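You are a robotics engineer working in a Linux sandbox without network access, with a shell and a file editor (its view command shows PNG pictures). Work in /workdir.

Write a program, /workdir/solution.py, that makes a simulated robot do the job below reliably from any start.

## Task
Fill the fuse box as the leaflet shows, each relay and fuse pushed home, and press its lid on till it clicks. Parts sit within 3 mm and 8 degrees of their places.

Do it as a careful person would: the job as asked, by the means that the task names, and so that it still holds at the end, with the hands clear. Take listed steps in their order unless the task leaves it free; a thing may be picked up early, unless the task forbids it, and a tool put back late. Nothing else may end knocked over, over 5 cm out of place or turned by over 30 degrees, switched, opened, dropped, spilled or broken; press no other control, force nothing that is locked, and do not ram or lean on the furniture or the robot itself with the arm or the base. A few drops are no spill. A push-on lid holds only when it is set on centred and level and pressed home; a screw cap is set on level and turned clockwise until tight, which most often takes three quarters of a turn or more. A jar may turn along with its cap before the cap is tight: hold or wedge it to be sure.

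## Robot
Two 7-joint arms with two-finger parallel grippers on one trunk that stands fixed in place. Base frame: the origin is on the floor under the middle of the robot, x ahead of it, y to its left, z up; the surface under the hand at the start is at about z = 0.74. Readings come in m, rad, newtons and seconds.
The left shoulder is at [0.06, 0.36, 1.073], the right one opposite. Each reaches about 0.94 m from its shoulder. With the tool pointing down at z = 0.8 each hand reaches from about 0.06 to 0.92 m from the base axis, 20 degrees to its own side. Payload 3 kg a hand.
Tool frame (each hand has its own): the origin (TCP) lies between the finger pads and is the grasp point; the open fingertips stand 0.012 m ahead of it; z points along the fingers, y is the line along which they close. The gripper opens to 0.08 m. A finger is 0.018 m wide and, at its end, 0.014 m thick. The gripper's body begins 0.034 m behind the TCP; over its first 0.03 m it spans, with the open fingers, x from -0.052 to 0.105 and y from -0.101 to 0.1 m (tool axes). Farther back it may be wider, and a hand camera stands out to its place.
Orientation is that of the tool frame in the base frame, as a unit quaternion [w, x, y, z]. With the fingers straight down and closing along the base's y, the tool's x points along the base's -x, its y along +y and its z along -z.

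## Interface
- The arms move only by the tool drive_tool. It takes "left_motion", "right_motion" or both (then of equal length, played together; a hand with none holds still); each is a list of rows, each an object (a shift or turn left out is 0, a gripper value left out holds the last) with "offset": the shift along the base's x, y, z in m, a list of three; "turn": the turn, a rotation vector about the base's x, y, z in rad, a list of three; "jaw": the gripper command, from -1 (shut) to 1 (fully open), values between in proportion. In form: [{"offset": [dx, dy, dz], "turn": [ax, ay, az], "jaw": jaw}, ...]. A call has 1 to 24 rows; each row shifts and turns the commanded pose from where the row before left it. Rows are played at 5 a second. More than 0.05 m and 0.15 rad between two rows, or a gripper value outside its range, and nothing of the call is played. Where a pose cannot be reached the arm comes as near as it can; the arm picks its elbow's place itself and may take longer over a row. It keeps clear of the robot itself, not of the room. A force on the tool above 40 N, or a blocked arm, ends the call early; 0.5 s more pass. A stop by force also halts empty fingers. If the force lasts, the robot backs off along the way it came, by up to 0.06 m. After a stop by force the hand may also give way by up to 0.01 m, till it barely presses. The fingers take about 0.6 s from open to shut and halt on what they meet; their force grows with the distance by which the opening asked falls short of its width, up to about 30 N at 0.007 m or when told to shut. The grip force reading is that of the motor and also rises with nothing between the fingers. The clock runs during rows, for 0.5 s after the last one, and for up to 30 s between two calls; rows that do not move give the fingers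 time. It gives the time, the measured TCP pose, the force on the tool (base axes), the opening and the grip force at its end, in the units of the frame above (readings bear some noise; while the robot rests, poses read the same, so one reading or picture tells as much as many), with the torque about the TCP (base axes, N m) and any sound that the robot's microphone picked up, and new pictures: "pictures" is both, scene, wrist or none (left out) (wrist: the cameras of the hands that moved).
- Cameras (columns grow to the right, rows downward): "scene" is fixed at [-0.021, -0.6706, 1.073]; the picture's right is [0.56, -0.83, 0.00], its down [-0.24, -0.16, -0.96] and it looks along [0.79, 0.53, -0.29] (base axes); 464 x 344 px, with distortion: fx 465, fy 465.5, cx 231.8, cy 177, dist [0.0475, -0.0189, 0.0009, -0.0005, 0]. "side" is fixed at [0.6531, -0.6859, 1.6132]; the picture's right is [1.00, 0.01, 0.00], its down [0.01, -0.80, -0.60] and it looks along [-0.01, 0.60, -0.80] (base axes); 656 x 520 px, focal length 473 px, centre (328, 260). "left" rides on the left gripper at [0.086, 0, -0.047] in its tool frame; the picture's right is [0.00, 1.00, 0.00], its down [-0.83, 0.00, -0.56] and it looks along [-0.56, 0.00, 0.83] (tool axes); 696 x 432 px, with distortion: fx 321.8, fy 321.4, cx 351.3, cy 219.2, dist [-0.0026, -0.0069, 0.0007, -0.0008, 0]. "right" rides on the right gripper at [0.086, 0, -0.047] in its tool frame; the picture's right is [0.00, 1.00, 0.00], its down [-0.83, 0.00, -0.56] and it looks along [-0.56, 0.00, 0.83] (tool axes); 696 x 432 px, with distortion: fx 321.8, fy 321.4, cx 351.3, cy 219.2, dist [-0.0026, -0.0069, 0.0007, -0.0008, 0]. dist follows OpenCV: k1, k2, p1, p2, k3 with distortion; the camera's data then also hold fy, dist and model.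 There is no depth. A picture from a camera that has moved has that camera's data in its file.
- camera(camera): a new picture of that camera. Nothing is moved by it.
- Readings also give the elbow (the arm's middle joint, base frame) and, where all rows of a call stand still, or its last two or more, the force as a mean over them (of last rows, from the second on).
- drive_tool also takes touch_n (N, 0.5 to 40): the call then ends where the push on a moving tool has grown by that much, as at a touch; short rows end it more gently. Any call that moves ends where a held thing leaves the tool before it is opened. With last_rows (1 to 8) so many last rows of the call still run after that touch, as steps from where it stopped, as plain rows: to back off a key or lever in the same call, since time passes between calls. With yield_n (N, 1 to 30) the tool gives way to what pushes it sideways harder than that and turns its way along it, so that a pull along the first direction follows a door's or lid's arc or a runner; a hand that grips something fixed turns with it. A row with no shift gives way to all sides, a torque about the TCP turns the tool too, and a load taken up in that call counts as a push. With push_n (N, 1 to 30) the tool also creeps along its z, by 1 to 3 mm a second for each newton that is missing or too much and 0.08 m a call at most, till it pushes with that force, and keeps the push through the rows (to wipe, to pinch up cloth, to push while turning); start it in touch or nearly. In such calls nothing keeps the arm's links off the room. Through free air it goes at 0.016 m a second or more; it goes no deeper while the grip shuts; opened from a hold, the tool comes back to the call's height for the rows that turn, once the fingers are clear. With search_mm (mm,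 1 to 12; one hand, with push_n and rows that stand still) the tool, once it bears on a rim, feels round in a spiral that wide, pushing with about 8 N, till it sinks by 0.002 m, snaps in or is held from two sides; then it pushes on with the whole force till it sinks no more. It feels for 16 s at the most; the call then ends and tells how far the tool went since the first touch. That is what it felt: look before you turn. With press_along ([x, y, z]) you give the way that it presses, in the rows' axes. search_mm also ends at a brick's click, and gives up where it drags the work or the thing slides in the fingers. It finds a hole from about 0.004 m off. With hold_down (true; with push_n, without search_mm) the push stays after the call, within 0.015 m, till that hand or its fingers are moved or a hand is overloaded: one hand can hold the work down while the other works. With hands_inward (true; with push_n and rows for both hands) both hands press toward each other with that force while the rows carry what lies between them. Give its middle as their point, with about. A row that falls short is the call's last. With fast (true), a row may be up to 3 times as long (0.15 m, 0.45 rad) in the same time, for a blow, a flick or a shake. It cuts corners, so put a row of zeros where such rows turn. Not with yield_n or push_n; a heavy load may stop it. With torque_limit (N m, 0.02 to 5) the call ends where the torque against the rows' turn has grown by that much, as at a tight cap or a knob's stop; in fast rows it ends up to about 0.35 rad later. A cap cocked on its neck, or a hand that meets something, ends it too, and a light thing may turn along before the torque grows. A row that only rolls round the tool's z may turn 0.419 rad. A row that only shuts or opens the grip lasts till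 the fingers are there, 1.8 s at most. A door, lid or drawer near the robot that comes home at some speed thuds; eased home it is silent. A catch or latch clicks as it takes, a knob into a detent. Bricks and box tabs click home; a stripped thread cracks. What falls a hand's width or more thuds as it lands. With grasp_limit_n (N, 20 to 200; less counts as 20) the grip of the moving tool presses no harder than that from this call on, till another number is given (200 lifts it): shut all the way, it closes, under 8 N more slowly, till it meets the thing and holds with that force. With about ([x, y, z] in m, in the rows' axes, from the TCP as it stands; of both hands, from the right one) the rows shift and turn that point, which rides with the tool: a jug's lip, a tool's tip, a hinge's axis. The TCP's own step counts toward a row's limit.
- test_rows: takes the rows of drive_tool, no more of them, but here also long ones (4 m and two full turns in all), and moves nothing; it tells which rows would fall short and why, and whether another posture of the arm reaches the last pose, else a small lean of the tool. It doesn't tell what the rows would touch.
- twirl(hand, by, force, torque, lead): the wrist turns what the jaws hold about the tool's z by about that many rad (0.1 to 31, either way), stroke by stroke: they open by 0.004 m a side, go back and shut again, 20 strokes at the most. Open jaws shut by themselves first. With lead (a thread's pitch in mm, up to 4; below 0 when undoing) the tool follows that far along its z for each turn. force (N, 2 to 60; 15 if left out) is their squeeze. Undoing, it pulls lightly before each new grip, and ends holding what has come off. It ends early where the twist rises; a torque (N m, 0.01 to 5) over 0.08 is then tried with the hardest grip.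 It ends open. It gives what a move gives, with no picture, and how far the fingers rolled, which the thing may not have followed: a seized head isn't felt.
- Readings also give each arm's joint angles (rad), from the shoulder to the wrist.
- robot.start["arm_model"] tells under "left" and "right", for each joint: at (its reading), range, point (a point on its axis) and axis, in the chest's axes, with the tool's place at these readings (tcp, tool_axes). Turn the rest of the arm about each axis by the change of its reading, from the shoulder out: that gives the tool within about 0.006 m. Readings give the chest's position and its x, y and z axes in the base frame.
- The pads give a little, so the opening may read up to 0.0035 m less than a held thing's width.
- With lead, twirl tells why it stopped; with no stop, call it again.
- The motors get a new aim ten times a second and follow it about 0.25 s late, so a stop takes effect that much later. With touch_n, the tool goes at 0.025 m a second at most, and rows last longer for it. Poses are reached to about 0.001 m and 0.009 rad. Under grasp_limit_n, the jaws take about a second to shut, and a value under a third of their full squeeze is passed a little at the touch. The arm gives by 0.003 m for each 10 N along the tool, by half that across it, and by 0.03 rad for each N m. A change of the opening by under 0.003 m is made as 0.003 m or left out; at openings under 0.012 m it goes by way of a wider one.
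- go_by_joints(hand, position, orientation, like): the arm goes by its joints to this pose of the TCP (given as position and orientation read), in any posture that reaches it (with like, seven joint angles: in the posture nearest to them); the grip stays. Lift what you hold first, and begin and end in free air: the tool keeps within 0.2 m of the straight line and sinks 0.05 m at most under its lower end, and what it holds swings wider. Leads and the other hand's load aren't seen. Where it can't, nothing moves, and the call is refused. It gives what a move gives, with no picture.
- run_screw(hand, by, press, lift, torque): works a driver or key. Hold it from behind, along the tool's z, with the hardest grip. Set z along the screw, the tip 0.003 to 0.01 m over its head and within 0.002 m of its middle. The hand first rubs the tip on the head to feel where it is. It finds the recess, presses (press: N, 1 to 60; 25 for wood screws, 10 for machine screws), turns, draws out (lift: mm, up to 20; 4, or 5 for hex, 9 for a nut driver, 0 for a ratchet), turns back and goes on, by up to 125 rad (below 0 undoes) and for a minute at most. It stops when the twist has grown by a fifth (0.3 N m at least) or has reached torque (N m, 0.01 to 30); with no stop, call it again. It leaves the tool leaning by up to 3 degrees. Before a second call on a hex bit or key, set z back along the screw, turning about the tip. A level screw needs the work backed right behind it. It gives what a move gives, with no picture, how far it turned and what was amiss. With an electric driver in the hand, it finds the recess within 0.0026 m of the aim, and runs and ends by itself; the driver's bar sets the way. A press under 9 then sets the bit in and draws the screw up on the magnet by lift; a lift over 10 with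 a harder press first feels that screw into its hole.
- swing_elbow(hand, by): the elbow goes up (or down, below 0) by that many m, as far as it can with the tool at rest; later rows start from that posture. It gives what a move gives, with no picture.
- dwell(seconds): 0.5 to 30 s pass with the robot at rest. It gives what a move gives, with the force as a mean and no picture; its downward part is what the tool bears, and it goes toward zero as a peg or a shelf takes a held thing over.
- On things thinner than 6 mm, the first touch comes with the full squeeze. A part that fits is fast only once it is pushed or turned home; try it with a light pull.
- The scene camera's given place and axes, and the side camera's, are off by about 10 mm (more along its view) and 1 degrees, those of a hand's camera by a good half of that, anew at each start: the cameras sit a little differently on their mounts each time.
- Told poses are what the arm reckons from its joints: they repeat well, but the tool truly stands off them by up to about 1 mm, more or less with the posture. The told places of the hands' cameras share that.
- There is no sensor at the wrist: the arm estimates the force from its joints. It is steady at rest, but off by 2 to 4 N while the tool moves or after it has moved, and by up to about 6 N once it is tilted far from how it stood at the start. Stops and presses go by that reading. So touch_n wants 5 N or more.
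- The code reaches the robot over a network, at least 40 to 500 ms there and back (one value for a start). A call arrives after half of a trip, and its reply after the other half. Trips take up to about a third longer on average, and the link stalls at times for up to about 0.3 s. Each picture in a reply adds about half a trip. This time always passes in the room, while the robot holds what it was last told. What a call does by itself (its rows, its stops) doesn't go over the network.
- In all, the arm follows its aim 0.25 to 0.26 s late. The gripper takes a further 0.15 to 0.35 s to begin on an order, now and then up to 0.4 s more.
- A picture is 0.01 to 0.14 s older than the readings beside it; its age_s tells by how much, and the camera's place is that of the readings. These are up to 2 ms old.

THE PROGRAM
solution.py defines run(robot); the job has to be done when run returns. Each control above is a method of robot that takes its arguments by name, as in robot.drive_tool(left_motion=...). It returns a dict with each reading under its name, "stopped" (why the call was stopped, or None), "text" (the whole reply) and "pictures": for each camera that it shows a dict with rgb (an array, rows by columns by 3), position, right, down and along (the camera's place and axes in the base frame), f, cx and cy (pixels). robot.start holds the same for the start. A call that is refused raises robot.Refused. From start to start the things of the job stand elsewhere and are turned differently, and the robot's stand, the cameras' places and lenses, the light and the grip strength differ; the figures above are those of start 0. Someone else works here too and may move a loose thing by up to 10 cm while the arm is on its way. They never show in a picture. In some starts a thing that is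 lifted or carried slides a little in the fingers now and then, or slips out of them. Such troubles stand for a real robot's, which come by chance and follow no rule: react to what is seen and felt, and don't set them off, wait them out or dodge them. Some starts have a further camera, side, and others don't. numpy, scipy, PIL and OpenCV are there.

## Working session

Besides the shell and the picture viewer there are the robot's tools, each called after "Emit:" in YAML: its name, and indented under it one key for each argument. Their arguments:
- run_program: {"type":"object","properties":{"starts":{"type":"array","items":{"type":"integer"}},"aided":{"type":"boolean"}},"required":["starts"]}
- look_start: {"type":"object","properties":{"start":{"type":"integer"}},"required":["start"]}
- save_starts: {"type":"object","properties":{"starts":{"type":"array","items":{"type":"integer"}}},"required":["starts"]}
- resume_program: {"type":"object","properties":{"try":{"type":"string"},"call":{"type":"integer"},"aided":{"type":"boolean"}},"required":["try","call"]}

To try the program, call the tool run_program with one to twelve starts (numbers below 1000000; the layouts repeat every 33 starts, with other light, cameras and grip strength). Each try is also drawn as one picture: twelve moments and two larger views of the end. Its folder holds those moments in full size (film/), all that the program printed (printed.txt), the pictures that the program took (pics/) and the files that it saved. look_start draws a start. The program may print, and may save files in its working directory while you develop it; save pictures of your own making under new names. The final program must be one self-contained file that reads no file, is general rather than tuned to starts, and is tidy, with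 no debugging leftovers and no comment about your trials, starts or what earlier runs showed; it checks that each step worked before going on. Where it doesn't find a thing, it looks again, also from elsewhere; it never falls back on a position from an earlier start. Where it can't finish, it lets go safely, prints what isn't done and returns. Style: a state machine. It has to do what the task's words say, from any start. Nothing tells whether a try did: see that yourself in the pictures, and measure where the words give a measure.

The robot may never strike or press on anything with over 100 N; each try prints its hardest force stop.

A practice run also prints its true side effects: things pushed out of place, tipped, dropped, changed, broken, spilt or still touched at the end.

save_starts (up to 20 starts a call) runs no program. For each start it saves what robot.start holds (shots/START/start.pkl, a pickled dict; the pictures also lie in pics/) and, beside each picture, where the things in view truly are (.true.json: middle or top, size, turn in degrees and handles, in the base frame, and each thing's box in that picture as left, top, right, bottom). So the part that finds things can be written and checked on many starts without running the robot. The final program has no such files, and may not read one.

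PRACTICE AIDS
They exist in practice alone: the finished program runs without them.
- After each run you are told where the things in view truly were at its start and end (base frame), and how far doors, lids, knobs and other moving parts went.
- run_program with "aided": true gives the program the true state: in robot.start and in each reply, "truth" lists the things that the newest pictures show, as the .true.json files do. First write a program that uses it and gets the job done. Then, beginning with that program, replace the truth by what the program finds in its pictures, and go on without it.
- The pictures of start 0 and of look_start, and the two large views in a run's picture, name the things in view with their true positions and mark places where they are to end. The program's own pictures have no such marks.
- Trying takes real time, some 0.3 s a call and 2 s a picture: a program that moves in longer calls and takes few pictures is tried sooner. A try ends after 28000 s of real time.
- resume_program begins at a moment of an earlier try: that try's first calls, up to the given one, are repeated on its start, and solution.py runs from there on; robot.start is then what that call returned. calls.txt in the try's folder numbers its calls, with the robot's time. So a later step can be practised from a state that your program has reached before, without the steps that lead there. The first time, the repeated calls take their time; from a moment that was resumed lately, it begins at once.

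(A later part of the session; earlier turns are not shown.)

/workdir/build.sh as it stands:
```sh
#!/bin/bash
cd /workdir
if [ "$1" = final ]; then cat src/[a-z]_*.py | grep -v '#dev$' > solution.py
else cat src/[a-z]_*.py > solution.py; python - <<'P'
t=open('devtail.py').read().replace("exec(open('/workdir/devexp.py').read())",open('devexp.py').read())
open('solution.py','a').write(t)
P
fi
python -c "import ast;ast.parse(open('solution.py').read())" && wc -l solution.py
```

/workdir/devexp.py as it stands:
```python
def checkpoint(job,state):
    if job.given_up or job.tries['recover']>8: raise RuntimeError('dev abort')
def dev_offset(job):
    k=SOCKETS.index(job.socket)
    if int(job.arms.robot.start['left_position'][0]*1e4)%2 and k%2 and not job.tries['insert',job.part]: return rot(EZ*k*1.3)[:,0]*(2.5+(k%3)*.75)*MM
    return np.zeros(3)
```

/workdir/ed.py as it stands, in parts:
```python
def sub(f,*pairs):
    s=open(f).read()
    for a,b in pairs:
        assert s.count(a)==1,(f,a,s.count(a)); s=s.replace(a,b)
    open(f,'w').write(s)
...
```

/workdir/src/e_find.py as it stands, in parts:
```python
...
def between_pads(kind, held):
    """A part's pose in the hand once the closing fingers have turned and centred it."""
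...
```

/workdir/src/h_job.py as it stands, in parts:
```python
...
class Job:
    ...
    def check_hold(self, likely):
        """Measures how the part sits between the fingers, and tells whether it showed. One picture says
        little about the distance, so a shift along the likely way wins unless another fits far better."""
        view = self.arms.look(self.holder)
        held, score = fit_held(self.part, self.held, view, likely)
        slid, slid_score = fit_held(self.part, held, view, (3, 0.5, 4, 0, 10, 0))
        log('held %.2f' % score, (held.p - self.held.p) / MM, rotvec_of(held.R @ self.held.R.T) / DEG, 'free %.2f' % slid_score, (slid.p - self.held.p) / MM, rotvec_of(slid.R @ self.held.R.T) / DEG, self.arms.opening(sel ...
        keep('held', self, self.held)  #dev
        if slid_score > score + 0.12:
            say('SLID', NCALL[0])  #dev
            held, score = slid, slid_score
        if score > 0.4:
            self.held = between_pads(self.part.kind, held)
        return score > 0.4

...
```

```bash
cd /workdir && cat src/a_core.py src/b_model.py
```

```text
"""Fill the fuse box as the leaflet shows and press its lid on.

The parts lie on their sides. One hand picks a part up, the other takes it by
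its head and pushes it into its socket. Everything is located with the two hand
cameras, which are first calibrated on the socket outlines printed on the box.
Lengths are in metres and angles in radians unless a name says otherwise.
"""
import itertools
import math
from collections import Counter
from dataclasses import dataclass, field, replace
from enum import Enum, auto
from functools import cached_property

import cv2
import numpy as np
from scipy import ndimage
from scipy.optimize import least_squares
from scipy.spatial.transform import Rotation

MM = 1e-3
DEG = math.pi / 180
EX, EY, EZ = np.eye(3)
HANDS = ("left", "right")
SIDE = {"left": 1.0, "right": -1.0}
OTHER = {"left": "right", "right": "left"}


# ---------------------------------------------------------------- geometry

def vec(*values):
    return np.array(values, float)


def unit(v):
    return v / max(np.linalg.norm(v), 1e-12)


def wrap(angle, period=2 * math.pi):
    return (angle + period / 2) % period - period / 2


def rot(rotvec):
    return cv2.Rodrigues(np.asarray(rotvec, float))[0]


def rotvec_of(matrix):
    return Rotation.from_matrix(matrix).as_rotvec()


class Pose:
    """A rigid placement: position p and axes as the columns of R."""

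    def __init__(self, p=(0, 0, 0), R=np.eye(3)):
        self.p, self.R = np.array(p, float), np.array(R, float)

    def __matmul__(self, other):
        return Pose(self.p + self.R @ other.p, self.R @ other.R)

    def inv(self):
        return Pose(-self.R.T @ self.p, self.R.T)

    def of(self, points):
        """Own coordinates to outer ones."""
        return np.asarray(points, float) @ self.R.T + self.p

    def into(self, points):
        """Outer coordinates to own ones."""
        return (np.asarray(points, float) - self.p) @ self.R

    def moved(self, shift):
        return Pose(self.p + shift, self.R)

    def nudged(self, twist):
        """Shifted and turned along its own axes by six small numbers."""
        return self @ Pose(twist[:3], rot(twist[3:]))

    @property
    def yaw(self):
        return math.atan2(self.R[1, 0], self.R[0, 0])


def flat_pose(x, y, z, yaw):
    return Pose((x, y, z), rot(EZ * yaw))


def pointing_down(yaw=0.0, pitch=0.0):
    """Tool axes. At yaw 0 the camera looks away from the robot; pitch raises its view."""
    return rot(EZ * yaw) @ rot(-EY * pitch) @ np.diag([-1.0, 1.0, -1.0])


def mm_and_degrees(twist):
    return vec(*twist) * np.repeat([MM, DEG], 3)


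def ramp(value, zero, one):
    return np.clip((value - zero) / (one - zero), 0, 1)


class Blocks:
    """A set of cuboids, each with its centre, axes and half sizes."""

    def __init__(self, centres, axes, halves):
        self.centres, self.axes, self.halves = centres, axes, halves

    @classmethod
    def from_mm(cls, *bounds):
        """Each is given as (x from, x to, y from, y to, z from, z to)."""
        ends = np.array(bounds, float).reshape(-1, 3, 2) * MM
        return cls(ends.mean(2), np.tile(np.eye(3), (len(ends), 1, 1)), np.abs(ends[..., 1] - ends[..., 0]) / 2)

    @classmethod
    def join(cls, sets):
        sets = [cls.from_mm(), *sets]
        return cls(*(np.concatenate([getattr(s, name) for s in sets]) for name in ("centres", "axes", "halves")))

    def __add__(self, other):
        return Blocks.join([self, other])

    def __len__(self):
        return len(self.centres)

    def __getitem__(self, chosen):
        return Blocks(self.centres[chosen], self.axes[chosen], self.halves[chosen])

    def at(self, pose):
        return Blocks(pose.of(self.centres), pose.R @ self.axes, self.halves)

    def grown(self, margin):
        return Blocks(self.centres, self.axes, self.halves + margin)

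    def corners(self):
        signs = np.array(list(itertools.product((-1, 1), repeat=3)))
        return (self.centres[:, None] + np.einsum("bij,bkj->bki", self.axes, signs * self.halves[:, None]))

    def distances(self, points):
        """From each point to each cuboid."""
        local = np.einsum("...bi,bij->...bj", np.asarray(points)[..., None, :] - self.centres, self.axes)
        return np.linalg.norm(np.maximum(np.abs(local) - self.halves, 0), axis=-1)

    def first_hit(self, eye, targets):
        """At what fraction of the way from the eye to each target a cuboid is met (inf: never)."""
        nearest = np.full(len(targets), np.inf)
        for centre, axes, half in zip(self.centres, self.axes, self.halves):
            start, ways = ((eye - centre) @ axes)[:, None], axes.T @ (targets - eye).T + 1e-12
            one, two = (-half[:, None] - start) / ways, (half[:, None] - start) / ways
            enter, leave = np.minimum(one, two).max(0), np.maximum(one, two).min(0)
            nearest = np.where((enter < leave) & (enter > 0), np.minimum(nearest, enter), nearest)
        return nearest

    def gaps(self, other, beyond=0.03):
        """For each cuboid the gap to the nearest of the others; below zero where they overlap."""
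        result = np.full(len(self), beyond)
        mine, theirs = np.nonzero(other.distances(self.centres) - np.linalg.norm(self.halves, axis=1)[:, None] < beyond)
        turn = np.einsum("nji,njk->nik", self.axes[mine], other.axes[theirs])
        shift = np.einsum("nji,nj->ni", self.axes[mine], other.centres[theirs] - self.centres[mine])
        own, foreign = np.broadcast_to(np.eye(3), turn.shape), turn.transpose(0, 2, 1)
        crossed = np.cross(own[:, :, None], foreign[:, None]).reshape(-1, 9, 3)
        ways = np.concatenate([own, foreign, crossed / np.maximum(np.linalg.norm(crossed, axis=2, keepdims=True), 0.01)], 1)
        apart = (np.abs(ways @ shift[..., None]) - np.abs(ways) @ self.halves[mine][..., None]
                 - np.abs(ways @ turn) @ other.halves[theirs][..., None])[..., 0]
        np.minimum.at(result, mine, np.where(np.linalg.norm(ways, axis=2) > 0.99, apart, -1).max(1))
        return result


# ----------------------------------------------------------------- cameras

MAT_COLOUR = vec(84, 128, 109)


class View:
    """One picture, with the poses of the camera and the tool that it was taken from."""

    def __init__(self, picture, hand, opening):
        self.hand, self.opening, self.rgb = hand, opening, picture["rgb"]
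        self.focal = vec(picture["f"], picture.get("fy", picture["f"]))
        self.centre = vec(picture["cx"], picture["cy"])
        self.dist = np.array(picture.get("dist", np.zeros(5)), float)
        self.size = vec(self.rgb.shape[1], self.rgb.shape[0])
        axes = np.array([picture["right"], picture["down"], picture["along"]], float).T
        self.told = Pose(picture["position"], Rotation.from_matrix(axes).as_matrix())
        self.tool = self.pose = self.told

    def place(self, told_mount, mount, shift):
        self.tool = (self.told @ told_mount.inv()).moved(shift)
        self.pose = self.tool @ mount
        return self

    @cached_property
    def grey(self):
        return cv2.cvtColor(self.rgb, cv2.COLOR_RGB2GRAY).astype(np.float32)

    @cached_property
    def colour(self):
        """The picture with its cast and exposure taken out by means of the bench's green mat."""
        pixels = self.rgb[::4, ::4].reshape(-1, 3).astype(float)
        red, green, blue = pixels.T
        mat = pixels[(green > red * 1.15) & (green > blue * 1.03) & (green > 50)]
        gain = MAT_COLOUR / np.median(mat, 0) if len(mat) > 500 else np.ones(3)
        return (self.rgb * gain).astype(np.float32)

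    def project(self, points, pose=None):
        q = (pose or self.pose).into(points)
        depth = np.maximum(q[..., 2], 1e-3)
        x, y = np.clip(q[..., 0] / depth, -2, 2), np.clip(q[..., 1] / depth, -2, 2)
        k1, k2, p1, p2, k3 = self.dist
        r = np.minimum(x * x + y * y, 2.5)
        gain = 1 + r * (k1 + r * (k2 + r * k3))
        bent = np.stack([x * gain + 2 * p1 * x * y + p2 * (r + 2 * x * x),
                         y * gain + p1 * (r + 2 * y * y) + 2 * p2 * x * y], -1)
        return bent * self.focal + self.centre

    def rays(self, pixels):
        pixels = np.asarray(pixels, float)
        matrix = np.array([[self.focal[0], 0, self.centre[0]], [0, self.focal[1], self.centre[1]], [0, 0, 1]])
        flat = cv2.undistortPoints(pixels.reshape(-1, 1, 2), matrix, self.dist).reshape(-1, 2)
        return (np.c_[flat, np.ones(len(flat))] @ self.pose.R.T).reshape(pixels.shape[:-1] + (3,))

    def on_level(self, pixels, height):
        rays = self.rays(pixels)
        return self.pose.p + rays * ((height - self.pose.p[2]) / np.minimum(rays[..., 2:], -1e-3))

    def inside(self, pixels, margin=2):
        return np.all((pixels >= margin) & (pixels <= self.size - 1 - margin), -1)

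    def scale_at(self, point):
        """Pixels per metre at a point."""
        return self.focal[0] / max(self.pose.into(point)[2], 0.02)


def sample(image, pixels):
    """Bilinear samples of an image at an array of (column, row) pairs."""
    shape = pixels.shape[:-1]
    flat = pixels.reshape(-1, 2).astype(np.float32)
    count = len(flat)
    if count == 0:
        return np.zeros(shape + image.shape[2:], image.dtype)
    grid = np.resize(flat, (-(-count // 256), 256, 2))
    out = cv2.remap(image, grid, None, cv2.INTER_LINEAR, borderMode=cv2.BORDER_REPLICATE)
    return out.reshape((-1,) + image.shape[2:])[:count].reshape(shape + image.shape[2:])


def peak_offsets(response, steps):
    """Place and height of each row's highest value, between the samples."""
    rows = np.arange(len(response))
    best = np.clip(response.argmax(1), 1, response.shape[1] - 2)
    before, at, after = (response[rows, best + k] for k in (-1, 0, 1))
    bend = np.minimum(before - 2 * at + after, -1e-6)
    shift = np.clip(0.5 * (before - after) / bend, -1, 1)
    return steps[best] + shift * (steps[1] - steps[0]), np.where((at >= before) & (at >= after), at, 0)


def image_normals(view, points, tangents, pose=None):
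    pixels = view.project(points, pose)
    along = view.project(points + tangents * 0.2 * MM, pose) - pixels
    along /= np.maximum(np.linalg.norm(along, axis=-1, keepdims=True), 1e-9)
    return pixels, np.stack([-along[..., 1], along[..., 0]], -1)


# ------------------------------------------------- what the things look like

def shade(rgb):
    """Hue in degrees, saturation and brightness of balanced colours."""
    red, green, blue = rgb[..., 0], rgb[..., 1], rgb[..., 2]
    total = red + green + blue
    a, b = (red - green) / (total + 30), (red + green - 2 * blue) / (total + 30) / math.sqrt(3)
    return np.degrees(np.arctan2(b, a)), np.hypot(a, b), total / 3


# Hue, its tolerance, and the saturation and brightness from which on a colour counts.
HUES = {"blue": (-105, 25, 0.11, 0), "brown": (50, 16, 0.12, 0), "pink": (2, 28, 0.045, 0),
        "green": (161, 13, 0.15, 0), "yellow": (86, 14, 0.16, 60), "red": (32, 11, 0.2, 0),
        "orange": (56, 11, 0.25, 55), "brass": (78, 24, 0.11, 0), "mat": (183, 20, 0.1, 0)}


def likeness(colour, shades):
    """How much, from 0 to 1, pixels look like a named colour."""
    hue, saturation, light = shades
    if colour == "pale":
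        return ramp(light, 95, 135) * ramp(saturation, 0.095, 0.055)
    if colour == "dull":
        return ramp(light, 215, 180) * ramp(saturation, 0.095, 0.055)
    if colour == "tin":
        return ramp(light, 40, 70) * ramp(saturation, 0.1, 0.055)
    if colour == "smoke":
        return ramp(saturation, 0.115, 0.08)
    middle, tolerance, least, lit = HUES[colour]
    like = ramp(np.abs(wrap(hue - middle, 360)), 1.5 * tolerance, 0.6 * tolerance)
    like = like * ramp(saturation, 0.7 * least, 1.3 * least) * ramp(light, 0.6 * lit - 1, 1.2 * lit)
    return like * ramp(light, 150, 115) * ramp(saturation, 0.5, 0.4) if colour == "brown" else like


class Shape:
    """Cuboids with points along their edges, for finding a thing in pictures."""

    def __init__(self, blocks, spacing=4 * MM, bevel=0.25 * MM):
        self.blocks, rows = blocks, []
        for index, (centre, half) in enumerate(zip(blocks.centres, blocks.halves)):
            for along in range(3):
                count = int(np.clip(round(2 * half[along] / spacing), 0, 12))
                for one, two, k in itertools.product((-1, 1), (-1, 1), range(count)):
                    tangent, first, second = np.roll(np.eye(3), -along, 0) * vec(1, one, two)[:, None]
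                    point = centre + (half - bevel) * (first + second + tangent * 0.9 * ((2 * k + 1) / count - 1))
                    rows.append((point, tangent, first, second, index, 2 * half[along] / count))
        self.points, self.tangents, self.first, self.second, self.owner, self.lengths = map(np.array, zip(*rows))


STANCES = {"x up": np.array([EZ, -EY, EX]).T, "y up": np.array([EY, EZ, EX]).T,
           "head up": np.eye(3), "head down": np.diag([1.0, -1.0, -1.0])}


@dataclass(frozen=True)
class Kind:
    """A kind of part. Its frame lies where housing and contacts meet, z points to
    its head, and x runs from the front of the box to the back once it is seated."""
    name: str
    body: tuple        # size of the housing in mm
    contacts: tuple    # (x, y, size x, size y) of each blade or plug in mm
    contact_mm: float
    metal: str         # colour of the contacts; empty for a plug of the housing's colour
    outline: tuple     # size of the white outline round its socket in mm
    giver_mm: float    # place along z of the fingers that pick it up
    taker_mm: float    # place along z of the fingers that take it over
    stances: tuple     # the ways it mostly lies

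    @cached_property
    def size(self):
        return vec(*self.body) * MM

    @cached_property
    def middle(self):
        return EZ * self.size[2] / 2

    @cached_property
    def shape(self):
        x, y, z = self.body
        return Shape(Blocks.from_mm((-x / 2, x / 2, -y / 2, y / 2, 0, z), *(
            (u - du / 2, u + du / 2, v - dv / 2, v + dv / 2, -self.contact_mm, 0) for u, v, du, dv in self.contacts)))

    @cached_property
    def bulk(self):
        """The housing, and one cuboid round all the contacts."""
        corners = self.shape.blocks[1:].corners().reshape(-1, 3) / MM
        return self.shape.blocks[:1] + Blocks.from_mm(np.c_[corners.min(0), corners.max(0)].ravel())

    def resting(self, stance):
        """Its pose on a level surface, with the middle of the housing above the origin."""
        pose = Pose(R=STANCES[stance])
        pose = pose.moved(-pose.of(self.middle))
        return pose.moved(-EZ * pose.of(self.bulk.corners())[..., 2].min())

    def equals(self, pose):
        """The poses that look the same as a given one."""
        count = 4 if self.body[0] == self.body[1] else 2
        return [pose @ flat_pose(0, 0, 0, 2 * math.pi * k / count) for k in range(count)]

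    def colours(self, colour):
        """What to look for on the housing and on each contact."""
        colour = colour if colour in HUES else "dull"
        return [colour] + [self.metal or colour] * len(self.contacts)


SQUARE = Kind("square relay", (28, 28, 25),
              ((8.6, 0, 1.4, 6.3), (-8.6, 0, 1.4, 6.3), (0, 8.6, 6.3, 1.4), (0, -8.6, 6.3, 1.4)),
              12, "brass", (30.1, 30.1), 3.0, 24.0, ("x up",))
NARROW = Kind("narrow relay", (23, 15.5, 25), ((7, 0, 1.4, 6.3), (0, 0, 1.4, 6.3), (-7, 0, 1.4, 6.3)),
              12, "brass", (25.1, 17.6), 0.5, 25.5, ("y up", "x up"))
CARTRIDGE = Kind("cartridge fuse", (12, 14, 19), ((0, 0, 9.6, 11.6),), 8, "", (11.5, 13.5), -2.5, 21.5, ("x up", "y up"))
MAXI = Kind("maxi fuse", (9, 29, 21.5), ((0, 8, 1.2, 8), (0, -8, 1.2, 8)),
            12.5, "tin", (11.1, 31.1), 0.5, 21.5, ("x up",))
KINDS = (SQUARE, NARROW, CARTRIDGE, MAXI)


@dataclass(frozen=True)
class Socket:
    kind: Kind
    colour: str
    x_mm: float
    y_mm: float

    @property
    def place(self):
        return Pose((self.x_mm * MM, self.y_mm * MM, 0))

    def __str__(self):
        return f"{self.colour} {self.kind.name} (socket at {self.x_mm:g}, {self.y_mm:g} mm)"


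# Steps 2 to 5 of the leaflet, each from left to right, in the frame of the box's deck.
LEAFLET_STEPS = (
    [Socket(SQUARE, c, 44, y) for c, y in zip(("black", "grey", "black", "grey"), (81, 27, -27, -81))],
    [Socket(NARROW, c, 0, y) for c, y in zip(("blue", "brown", "blue"), (95, 66, 37))],
    [Socket(CARTRIDGE, c, 0, y)
     for c, y in zip(("pink", "green", "yellow", "pink", "green"), (4, -21, -46, -71, -96))],
    [Socket(MAXI, c, -44, y)
     for c, y in zip(("red", "yellow", "green", "blue", "green", "orange"), (90, 54, 18, -18, -54, -90))],
)
SOCKETS = [socket for step in LEAFLET_STEPS for socket in step]
DECK_HEIGHT = 50 * MM


def both_sides(*bounds):
    return Blocks.from_mm(*bounds, *((x0, x1, -y1, -y0, z0, z1) for x0, x1, y0, y1, z0, z1 in bounds))


# The bench, in a frame that lies on the mat under the middle of the box.
BOX = Blocks.from_mm((-73, 73, -118, 118, 6, 38), (-68, 68, -113, 113, 38, 50))
PLATES = Blocks.from_mm((-91, 91, -140, 140, 0, 7)) + both_sides((-52, 72, 163, 346, 0, 3.5))
HOLDERS = both_sides((-52, 72, 174, 335, 0, 19))
CORNERS = both_sides((46, 85, 118, 129, 0, 20), (-85, -46, 118, 129, 0, 20),
                     (73, 85, 90, 129, 0, 20), (-85, -73, 90, 129, 0, 20))
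BOLTS = both_sides(*((x - 3, x + 3, y - 3, y + 3, 0, z) for x, y, z in
                     ((20, 131, 10), (-20, 131, 10), (60, 168, 7), (-41, 168, 7), (60, 341, 7), (-41, 341, 7))))
BINS = Blocks.from_mm((-32, 165, 486, 640, 0, 110), (-32, 440, -650, -490, 0, 110), (468, 560, -800, 800, 0, 90))
MAT = Blocks.from_mm((-350, 470, -680, 680, -40, 0))

# The leaflet from the middle of its lower edge, and the lid from the middle of its rim.
LEAFLET = (Blocks.from_mm((0, 20, -212, 212, 0, 310)).at(Pose(R=rot(EY * 21 * DEG)))
           + Blocks.from_mm((0, 190, -212, 212, 0, 4), (70, 120, -100, 100, 0, 150)))
LID = Shape(Blocks.from_mm((-73, 73, -118, 118, 0, 43.5), (-5, 5, -35, 35, 43.5, 60.5)), 8 * MM)
LID_TOP, HANDLE_TOP, LID_SEAT = 43.5 * MM, 60.5 * MM, 40.8 * MM

# The camera as the data sheet places it in the tool frame.
TOLD_MOUNT = Pose((0.086, 0, -0.047), rot(-EY * 34.3 * DEG) @ rot(EZ * 90 * DEG))
TIP = 12 * MM
PALM = Blocks.from_mm((-18, 18, -102, 102, -60, -35), (-30, 30, -104, 104, -110, -60), (-53, -28, -17, 17, -90, -46),
                      (20, 80, -12, 12, -100, -55), (73, 113, -16, 16, -90, -43), (-50, 50, -50, 50, -270, -110))


def fingers(inner, outer=None):
    """The room that the fingers take at one opening, or on their way between two."""
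    near, far = inner / MM / 2, (outer or inner) / MM / 2
    return both_sides((-9, 9, near, far + 14.5, 3, 12), (-9.5, 9.5, near, far + 17.5, -7, 3),
                      (-10.5, 10.5, near + 5, far + 23, -17, -7), (-10.5, 10.5, near, far + 27, -35, -17))
```

```bash
cd /workdir && cat src/d_fit.py src/e_find.py
```

```text
# ------------------------------------------------ fitting things to pictures

class Contour:
    """The edge points of a shape that show in one view, with their outward normals there."""

    def __init__(self, shape, colours, pose, view, screen):
        eye = pose.into(view.pose.p)
        facing = [((eye - shape.points) * normal).sum(1) > 0 for normal in (shape.first, shape.second)]
        shown = (facing[0] | facing[1]) & (shape.blocks.grown(-0.5 * MM).first_hit(eye, shape.points) > 1)
        points = pose.of(shape.points)
        pixels, normals = image_normals(view, points, shape.tangents @ pose.R.T)
        outward = view.project(pose.of(shape.points + (shape.first + shape.second) * MM)) - pixels
        normals *= np.sign((outward * normals).sum(1))[:, None]
        shown &= view.inside(pixels, 3) & (screen.first_hit(view.pose.p, points) > 0.985)
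        colours = np.array(colours)
        rim = facing[0] != facing[1]
        if len(colours) > 1 and colours[0] == colours[1]:
            aside = shape.points + (shape.first + shape.second) * MM
            rim &= np.isinf(shape.blocks.first_hit(eye, aside))
        sight = shape.points - eye
        slant = np.linalg.norm(np.cross(shape.tangents, sight), axis=1) / np.linalg.norm(sight, axis=1)
        self.view, self.scale = view, view.scale_at(pose.p)
        self.points, self.pixels, self.normals = points[shown], pixels[shown], normals[shown]
        self.rim, self.colours, self.main = rim[shown], colours[shape.owner[shown]], shape.owner[shown] == 0
        self.weights = (shape.lengths * slant * self.scale / 10)[shown] * np.where(self.main, 1, 0.6)

    def slopes(self):
        """Pixels that each point moves along its normal for each metre along x, y and z."""
        moved = self.view.project(self.points[:, None] + np.eye(3) * 0.1 * MM) - self.pixels[:, None]
        return (moved * self.normals[:, None]).sum(2) / (0.1 * MM)

    def responses(self, reach, blur):
        """Along each normal, every half pixel: how much the thing's colour ends there, and
        how much of an edge of any kind there is."""
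        steps = np.arange(-reach, reach + 0.25, 0.5)
        aside = self.normals[:, None, ::-1] * vec(1, -1) * 1.2
        line = self.pixels[:, None] + self.normals[:, None] * steps[:, None]
        rgb = sum(sample(self.view.colour, line + aside * k) for k in (-1, 0, 1)) / 3
        shades, like = shade(rgb), np.zeros(rgb.shape[:2])
        for colour in set(self.colours):
            chosen = self.colours == colour
            like[chosen] = likeness(colour, [value[chosen] for value in shades])
        gain = 2 * blur * math.sqrt(2 * math.pi)
        ending = -ndimage.gaussian_filter1d(like, 2 * blur, axis=1, order=1, mode="nearest") * gain
        change = np.linalg.norm(ndimage.gaussian_filter1d(rgb, 2 * blur, axis=1, order=1, mode="nearest"), axis=2) * gain
        return ending * self.rim[:, None], change / (change + 0.5 * shades[2] + 15)

    def merit(self, reach, blur):
        ending, change = self.responses(reach, blur)
        return (ending + change * np.where(self.rim, 0.9, 0.6)[:, None]) * self.weights[:, None]


def merit_at(table, offsets):
    """Sum of the contour points' merits for each row of offsets, in pixels."""
    last = table.shape[1] - 1
    place = np.clip(offsets * 2 + last / 2, 0, last - 1e-6)
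    whole = place.astype(int)
    flat, index = table.ravel(), whole + np.arange(len(table)) * table.shape[1]
    return (flat[index] + (flat[index + 1] - flat[index]) * (place - whole)).sum(-1)


def twisted(pose, frame, twist):
    """The pose after a shift and a turn along the axes of a frame, about that frame's origin."""
    return frame.nudged(twist) @ frame.inv() @ pose


def align(shape, colours, pose, sights, frame, spread):
    """The pose near a given one that best fits the edges in some (view, what may hide it) pairs.
    The spread tells how far it may be off along and about the frame's axes."""
    random, twist, spread = np.random.default_rng(0), np.zeros(6), np.asarray(spread, float)
    for narrowing in (1.0, 0.35, 0.12):
        contours = [Contour(shape, colours, twisted(pose, frame, twist), *sight) for sight in sights]
        contours = [contour for contour in contours if len(contour.points) > 3]
        if not contours:
            break
        slopes = np.vstack([contour.slopes() for contour in contours]) @ frame.R
        levers = frame.into(np.vstack([contour.points for contour in contours])) - twist[:3]
        jacobian = np.c_[slopes, np.cross(levers, slopes)] * spread
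        blur = float(np.clip(0.3 * narrowing * np.median(np.linalg.norm(jacobian, axis=1)), 0.9, 3))
        reach = math.ceil(min(3 * narrowing * np.linalg.norm(jacobian, axis=1).max() + 3 * blur, 45))
        table = np.vstack([contour.merit(reach, blur) for contour in contours])
        so_far, mean, root = twist / np.maximum(spread, 1e-9), np.zeros(6), np.eye(6) * narrowing
        for _ in range(9):
            trials = mean + random.standard_normal((240, 6)) @ root.T
            merit = merit_at(table, trials @ jacobian.T) - 0.25 * ((trials + so_far) ** 2).sum(1)
            best = trials[np.argsort(merit)[-30:]]
            root = np.linalg.cholesky((best - mean).T @ (best - mean) / len(best) + 1e-8 * np.eye(6))
            mean = best.mean(0)
        twist = twist + mean * spread
    return twisted(pose, frame, twist)


def agreement(shape, colours, pose, sights):
    """How well, from about 0 to 1, the pictures show the thing at a pose, and how many
    pixels of its outline that rests on."""
    total = weight = 0.0
    for sight in sights:
        contour = Contour(shape, colours, pose, *sight)
        if len(contour.points) > 3:
            ending, change = (values[:, 8:13].max(1) for values in contour.responses(5, 1.1))
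            total += (np.where(contour.rim, 0.7 * ending + 0.5 * change, 0.5 * change) * contour.weights).sum()
            weight += (np.where(contour.rim, 1, 0.35) * contour.weights).sum()
    return total / max(weight, 1e-6), 10 * weight


def sweep(shape, colours, lying, place, sights, radius, yaws):
    """For each yaw, the best pose of a thing that lies level within a radius of a place."""
    steps = np.linspace(-radius, radius, 2 * math.ceil(radius / (1.6 * MM)) + 1)
    shifts = np.array([(x, y, 0) for x in steps for y in steps if math.hypot(x, y) <= radius * 1.05])
    found = []
    for yaw in yaws:
        pose, merit, weight = flat_pose(*place, yaw) @ lying, np.zeros(len(shifts)), 1e-6
        for sight in sights:
            contour = Contour(shape, colours, pose, *sight)
            if len(contour.points) > 3:
                blur = max(contour.scale * 1.1 * MM, 1.0)
                table = contour.merit(math.ceil(contour.scale * radius * 1.3 + 2 * blur), blur)
                merit += merit_at(table, shifts @ contour.slopes().T)
                weight += (np.where(contour.rim, 1, 0.35) * contour.weights).sum()
        found.append((merit.max() / weight, pose.moved(shifts[merit.argmax()])))
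    return sorted(found, key=lambda item: -item[0])


def with_hand(view, screen):
    """A view and all that may hide something in it, the hand's own fingers included."""
    return view, screen + fingers(view.opening).grown(1.5 * MM).at(view.tool)


def clearest(views, screen, point, count):
    """The few views that show a point largest and from above, but from different sides."""
    rated = []
    for view in views:
        sight = with_hand(view, screen)
        around = point + vec(0, 0, 0, 1, 0, 0, -1, 0, 0, 0, 1, 0, 0, -1, 0).reshape(-1, 3) * 12 * MM
        shown = np.mean(view.inside(view.project(around), 4) & (view.pose.into(around)[:, 2] > 0.03)
                        & (sight[1].first_hit(view.pose.p, around) > 0.96))
        way = unit(view.pose.p - point)
        if shown > 0.5:
            rated.append([shown ** 2 * math.sqrt(max(way[2], 0.05)) / np.linalg.norm(view.pose.p - point), way, sight])
    chosen = []
    while rated and len(chosen) < count:
        rated.sort(key=lambda item: item[0])
        _, way, sight = rated.pop()
        chosen.append(sight)
        for item in rated:
            item[0] *= 0.4 + 0.6 * ramp(np.linalg.norm(item[1] - way), 0, 0.45)
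    return chosen


def vote(views, screen, grid, colours):
    """For each colour, how much the views agree that the points of a grid have it."""
    points = grid.reshape(-1, 3)
    totals, weights = {colour: np.zeros(len(points)) for colour in colours}, np.full(len(points), 0.3)
    for view in views:
        pixels = view.project(points)
        seen = np.flatnonzero(view.inside(pixels) & (view.pose.into(points)[:, 2] > 0.03))
        hit = with_hand(view, screen)[1].first_hit(view.pose.p, points[seen])
        seen, backed = seen[hit > 1], np.isfinite(hit[hit > 1])
        away = view.pose.p - points[seen]
        weight = 0.3 * away[:, 2] ** 2 / np.linalg.norm(away, axis=1) ** 4 / 3
        shades = shade(sample(view.colour, pixels[seen]))
        weights[seen] += weight
        for colour in colours:
            like = likeness(colour, shades)
            totals[colour][seen] += weight * (np.where(backed, 0.3 * like, like) if colour not in HUES else like)
    return {colour: (total / weights).reshape(grid.shape[:2]) for colour, total in totals.items()}


def level_grid(frame, xs, ys, height, step):
    x, y = np.meshgrid(np.arange(*xs, step), np.arange(*ys, step), indexing="ij")
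    return frame.of(np.stack([x, y, np.full_like(x, height)], -1))


def peaks(votes, grid, size, least, count):
    """The highest few places of a vote map, smoothed to a thing's size."""
    cells = size / np.linalg.norm(grid[1, 0] - grid[0, 0])
    smooth = ndimage.gaussian_filter(votes, cells / 3.5)
    tops = (smooth == ndimage.maximum_filter(smooth, 2 * int(cells * 0.6) + 1)) & (smooth > least)
    order = np.argsort(-smooth[tops])[:count]
    return list(grid[tops][order])


def best_placement(votes, grid, inside, outside, yaws):
    """Where on a vote map a footprint has most votes inside it and fewest round it: (score, pose)."""
    step = np.linalg.norm(grid[1, 0] - grid[0, 0])
    half = math.ceil(np.linalg.norm((inside + outside).corners()[..., :2], axis=-1).max() / step)
    cells = level_grid(Pose(), (-half, half + 1), (-half, half + 1), 0, 1) * step
    found = []
    for yaw in yaws:
        within, near = (blocks.distances(flat_pose(0, 0, 0, yaw).into(cells)).min(-1) == 0 for blocks in (inside, outside))
        template = within / within.sum() - (near & ~within) / (near & ~within).sum()
        scores = cv2.filter2D(votes.astype(np.float32), -1, template, borderType=cv2.BORDER_CONSTANT)
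        best = np.unravel_index(scores.argmax(), scores.shape)
        found.append((float(scores[best]), flat_pose(*grid[best], yaw + math.atan2(*(grid[1, 0] - grid[0, 0])[1::-1]))))
    return max(found, key=lambda item: item[0])


# -------------------------------------------------------- finding the parts

@dataclass(eq=False)
class Part:
    kind: Kind
    colour: str
    pose: Pose
    score: float
    views: list = field(default_factory=list)   # pictures that show it where it lies now
    awkward: bool = False                       # whether it has to be moved before the box fills up
    just_found: bool = False

    @property
    def middle(self):
        return self.pose.of(self.kind.middle)

    @property
    def bulk(self):
        return self.kind.bulk.at(self.pose)

    def suits(self, socket):
        return self.kind is socket.kind and self.colour == socket.colour


def housing_shade(kind, pose, sights):
    """Hue, saturation and brightness of the face of a housing that points up most."""
    axis = np.abs(pose.R[2]).argmax()
    face = np.array(list(itertools.product(np.linspace(-0.38, 0.38, 5), repeat=3)))
    face[:, axis] = 0.5 * np.sign(pose.R[2, axis])
    points = pose.of(kind.middle + np.unique(face, axis=0) * kind.size)
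    return shade(np.median(np.vstack([sample(view.colour, view.project(points)) for view, _ in sights]), 0))


def colour_of(kind, pose, sights):
    hue, _, light = housing_shade(kind, pose, sights)
    if kind is SQUARE:
        return "black" if light < 95 else "grey"
    return min({s.colour for s in SOCKETS if s.kind is kind}, key=lambda c: abs(wrap(hue - HUES[c][0], 360)))


def fit_part(kind, colour, place, views, bench, screen, stances, anchor=None, level=0.0):
    """The best explanation as one kind of part of what lies at a place, on something that is about
    level above the mat. The anchor is the point of the part that is taken to be there; the middle
    of its housing if left out."""
    sights = clearest(views, screen, place, 3)
    shape, colours = kind.shape, kind.colours(colour)
    uneven = (PLATES + HOLDERS).at(bench)
    tilted = level > 0 or uneven.distances(place).min() < 32 * MM
    spreads = [(2, 2, 2.5, 8, 8, 8), (1.5, 1.5, 1.5, 5, 5, 5)] if tilted else [(2, 2, 0.7, 0, 0, 8)]
    spreads = [(3, 3, 5, 14, 14, 10)] * (level > 0) + spreads
    best = Part(kind, colour, Pose(place), 0.0)
    for stance in stances if sights else ():
        resting = kind.resting(stance)
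        if anchor is not None:
            resting = resting.moved(-resting.of(anchor) * (1, 1, 0))
        ground = vec(*place[:2], bench.p[2] + (level or 3 * MM * tilted))
        for _, pose in sweep(shape, colours, resting, ground, sights, 9 * MM, np.arange(0, 360, 15) * DEG)[:3]:
            for spread in spreads:
                pose = align(shape, colours, pose, sights, Pose(pose.of(kind.middle)), mm_and_degrees(spread))
            score = agreement(shape, colours, pose, sights)[0] - (0 if stance in kind.stances else 0.05)
            solid = kind.bulk[:1] if level else kind.bulk
            sunk = -solid.at(pose).gaps(uneven + (MAT + BOX).at(bench)).min()
            score -= 0.05 * max(sunk / MM - 3, 0)
            if not tilted:
                pose = pose.moved(EZ * (bench.p[2] + resting.p[2] - pose.p[2]))
            if score > best.score:
                best = Part(kind, colour_of(kind, pose, sights), pose, score, [view for view, _ in sights])
    return best


def find_again(part, view, bench, screen):
    """A better fit of a part with the help of a close view, or None if it is not there any more."""
    kind, sights = part.kind, [with_hand(view, screen)]
    colours = kind.colours(part.colour)
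    pose = align(kind.shape, colours, part.pose, sights, Pose(part.middle), mm_and_degrees((1.5, 1.5, 1, 3, 3, 5)))
    unmoved = (agreement(kind.shape, colours, pose, sights)[0] > 0.55
               and np.linalg.norm(pose.of(kind.middle) - part.middle) < 3 * MM)
    level = part.bulk.corners()[..., 2].min() - bench.p[2]
    seen = fit_part(kind, part.colour, part.middle, [view] + part.views * int(unmoved), bench, screen, STANCES,
                    level=level if level > 10 * MM else 0.0)
    return seen if seen.score > 0.55 and seen.colour == part.colour else None


def between_pads(kind, held):
    """A part's pose in the hand once the closing fingers have turned and centred it."""
    across = np.abs(held.R[1]).argmax()
    axis = np.cross(held.R[:, across] * np.sign(held.R[1, across]), EY)
    axes = rot(unit(axis) * math.asin(min(np.linalg.norm(axis), 1))) @ held.R
    middle = kind.middle - EZ * kind.contact_mm * MM / 2 * (across == 2)
    return Pose(held.of(middle) * (1, 0, 1) - axes @ middle, axes)


def fit_held(part, held, view, spread):
    """The pose in the hand that a picture shows, and how well it shows it."""
    shape, colours = part.kind.shape, part.kind.colours(part.colour)
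    sights = [(view, fingers(view.opening + 1.5 * MM).at(view.tool))]
    frame = Pose((view.tool @ held).of(part.kind.middle), view.tool.R)
    pose = align(shape, colours, view.tool @ held, sights, frame, mm_and_degrees(spread))
    return view.tool.inv() @ pose, agreement(shape, colours, pose, sights)[0]


def fit_offered(part, expected, view, giving_hand):
    """The pose of a part in the other hand, from a picture that looks onto its head."""
    shape, colours = part.kind.shape, part.kind.colours(part.colour)
    sights = [(view, giving_hand + fingers(view.opening).at(view.tool))]
    frame = expected @ Pose(part.kind.middle)
    pose = align(shape, colours, expected, sights, frame, mm_and_degrees((2.5, 2.5, 0.4, 0.5, 0.5, 0.5)))
    log('offer score %.2f' % agreement(shape, colours, pose, sights)[0])  #dev
    return pose if agreement(shape, colours, pose, sights)[0] > 0.4 else expected


def candidates(views, bench, screen, xs, ys, wanted, any_stance, level):
    """Fits of the wanted sockets' parts to whatever has their colours in a stretch of the bench."""
    found = []
    for kind in KINDS:
        colours = sorted({"dull" if kind is SQUARE else s.colour for s in wanted if s.kind is kind})
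        if not colours:
            continue
        height = kind.size.min() / 2 + 3 * MM
        grid = level_grid(bench, xs, ys, level + height, 2.5 * MM)
        votes = vote(views, screen, grid, colours + ["brass"] * (kind is SQUARE))
        if level:
            borne = np.array([screen.distances(row - EZ * height).min(1) < 8 * MM for row in grid])
            votes = {colour: values * borne for colour, values in votes.items()}
        seeds = [(colour, place, None) for colour in colours
                 for place in peaks(votes[colour], grid, kind.size.max() * 0.8, 0.3, 3 if level else 7)]
        if kind is SQUARE:
            seeds += [("dull", place, -EZ * 6 * MM)
                      for place in peaks(votes["brass"], grid, 16 * MM, 0.12, 4 if level else 12)]
        stances = STANCES if any_stance else kind.stances
        found += [fit_part(kind, colour, place, views, bench, screen, stances, anchor, level)
                  for colour, place, anchor in seeds]
    return found


def lacking(sockets, parts):
    """The sockets that are left over when each part is given to one that it suits."""
    sockets = list(sockets)
    for part in parts:
        suited = [socket for socket in sockets if part.suits(socket)]
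        if suited:
            sockets.remove(suited[0])
    return sockets


def find_parts(views, bench, screen, xs, ys, sockets, known):
    """Parts for those sockets that none of the known parts is for. What is found is masked for
    the next search, which brings out close neighbours. The last one also looks on top of things."""
    parts = []
    for least, any_stance, levels in ((0.66, False, [0]), (0.66, True, [0]), (0.55, True, [0, 19, 35, 50, 62, 74])):
        wanted = lacking(sockets, known + parts)
        if not wanted:
            break
        taken = Blocks.join(part.bulk for part in known + parts)
        found = [part for level in levels
                 for part in candidates(views, bench, screen + taken, xs, ys, wanted, any_stance, level * MM)]
        for part in sorted(found, key=lambda part: -part.score):
            if (part.score > least and part.bulk.gaps(taken).min() > -3 * MM
                    and screen.distances(part.middle).min() > 0):
                taken += part.bulk
                if any(part.suits(socket) for socket in lacking(sockets, known + parts)):
                    parts.append(part)
    return parts


def find_leaflet(views, bench, screen):
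    """The middle of the leaflet's lower edge, or None."""
    grid = level_grid(bench, (0.1, 0.42), (-0.5, 0.65), 0, 4 * MM)
    votes = vote(views, screen, grid, ("pale", "mat"))
    score, pose = best_placement(votes["pale"] - votes["mat"], grid, Blocks.from_mm((0, 16, -210, 210, -1, 1)),
                                 Blocks.from_mm((-16, 6, -250, 250, -1, 1)), np.arange(-30, 30.1, 1.5) * DEG)
    return pose if score > 0.7 else None


def rough_lid(views, bench, screen):
    """The lid's place on the mat to about a centimetre, or None."""
    grid = level_grid(bench, (-0.35, 0.46), (-0.62, 0.62), 20 * MM, 5 * MM)
    votes = vote(views, screen, grid, ("smoke", "mat"))
    footprint = LID.blocks[:1].at(Pose(-EZ * 20 * MM))
    score, pose = best_placement(votes["smoke"] - votes["mat"], grid, footprint, footprint.grown(25 * MM),
                                 np.arange(-90, 90, 4) * DEG)
    return pose.moved(-EZ * 20 * MM) if score > 0.5 else None


def fit_lid(pose, views, screen, spreads):
    """The lid's pose near a given one, and how well the pictures show it there."""
    sights, colours = clearest(views, screen, pose.of(EZ * LID_TOP), 4), ["smoke"] * len(LID.blocks)
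    for spread in spreads:
        pose = align(LID, colours, pose, sights, Pose(pose.of(EZ * LID_TOP)), mm_and_degrees(spread))
    return pose, agreement(LID, colours, pose, sights)[0]


def find_lid(views, bench, screen, fallen_at=None):
    """The lid's pose, or None. Where it has fallen, it may lie askew on top of other things."""
    fits = [(None, 0.36)]
    rough = rough_lid(views, bench, screen + PLATES.at(bench))
    if rough:
        fits.append(fit_lid(rough, views, screen, ((8, 8, 1, 0, 0, 4), (3, 3, 0.3, 0, 0, 2))))
    if fallen_at:
        random = np.random.default_rng(0)
        for height in np.tile((LID_SEAT, LID_SEAT + 9 * MM, 20 * MM, 60 * MM, 75 * MM), 6):
            guess = flat_pose(*fallen_at.p[:2], bench.p[2] + height, fallen_at.yaw)
            guess = guess.nudged(random.standard_normal(6) * mm_and_degrees((10, 10, 0, 6, 6, 3)))
            fits.append(fit_lid(guess, views, screen, ((12, 12, 8, 7, 7, 5), (5, 5, 4, 3, 3, 2), (2, 2, 2, 1, 1, 1))))
    return max(fits, key=lambda fit: fit[1])[0]
```

```bash
cd /workdir && cat > flakes.py <<'E'
import ast,sys,builtins,symtable
src=open('solution.py').read()
top=symtable.symtable(src,'s','exec')
defined={s.get_name() for s in top.get_symbols() if s.is_assigned() or s.is_imported() or s.is_namespace()}|set(dir(builtins))
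used=set()
def walk(t,path):
    for s in t.get_symbols():
        if s.is_referenced() and (s.is_global() or t is top):
            used.add(s.get_name())
            if s.get_name() not in defined: print('undefined',s.get_name(),path)
        if t.get_type()=='function' and s.is_local() and not s.is_referenced() and not s.is_parameter() and s.get_name() not in('_',) and not s.get_name().startswith('.'):
            inner=any(s.get_name() in c.get_identifiers() for c in t.get_children())
            if not inner: print('unused local',s.get_name(),path)
        if t.get_type()=='function' and s.is_parameter() and not s.is_referenced() and s.get_name() not in('self','cls','.0'):
            def anyin(t): return any(s.get_name() in c.get_identifiers() or anyin(c) for c in t.get_children())
            if not anyin(t): print('unused param',s.get_name(),path)
    for c in t.get_children(): walk(c,path+'/'+c.get_name())
walk(top,'')
print('unused globals',sorted(defined-set(dir(builtins))-used))
tree=ast.parse(src)
attrs={n.attr for n in ast.walk(tree) if isinstance(n,ast.Attribute)}
for c in ast.walk(tree):
    if isinstance(c,ast.ClassDef):
        for f in c.body:
            if isinstance(f,ast.FunctionDef) and f.name not in attrs and not f.name.startswith('__') and f.name.upper() not in attrs: print('unused method',c.name,f.name)
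for i,l in enumerate(src.split('\n')):
    if len(l)>120: print('long',i+1,len(l))
E
./build.sh final && python flakes.py; ./build.sh
```

```text
1994 solution.py
unused local name /Blocks/join/genexpr
unused param pose /Kind/equals
unused param shape /align
unused param colours /align
unused local reach /align
unused local points /housing_shade
unused local borne /candidates
unused local stances /candidates
unused local part /lacking
unused param views /find_parts
unused param bench /find_parts
unused param xs /find_parts
unused param ys /find_parts
unused local any_stance /find_parts
unused param step /Arms/follow
unused local first /Arms/follow
unused local place /givers_for
unused local shift /plan_drag
unused param motion /plan_part_drag/lambda
unused local pitch /Job/find_box
unused local yaw /Job/find_box
unused local planner /Job/plan
unused local grasp /Job/plan
unused globals ['Socket', 'run']
unused method View on_level
long 159 124
long 368 121
long 605 121
long 750 123
long 1407 123
long 1605 123
long 1608 121
long 1657 123
2076 solution.py
```

```bash
cd /workdir && cat ed.py && python - <<'E'
from ed import *
sub('src/h_job.py',("        if score > 0.4:\n            self.held = between_pads(self.part.kind, held)\n        return score > 0.4","        if score > 0.4:\n            self.held = between_pads(self.part.kind, held)\n        return score > 0.28"))
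E
./build.sh; grep -n on_level src/*.py
```

```text
def sub(f,*pairs):
    s=open(f).read()
    for a,b in pairs:
        assert s.count(a)==1,(f,a,s.count(a)); s=s.replace(a,b)
    open(f,'w').write(s)
def swap(f,start,end,new):
    s=open(f).read(); assert s.count(start)==1,(start,s.count(start)); i=s.index(start); j=s.index(end,i+len(start)) if end else len(s)
    open(f,'w').write(s[:i]+new+s[j:])
2076 solution.py
src/a_core.py:219:    def on_level(self, pixels, height):
```

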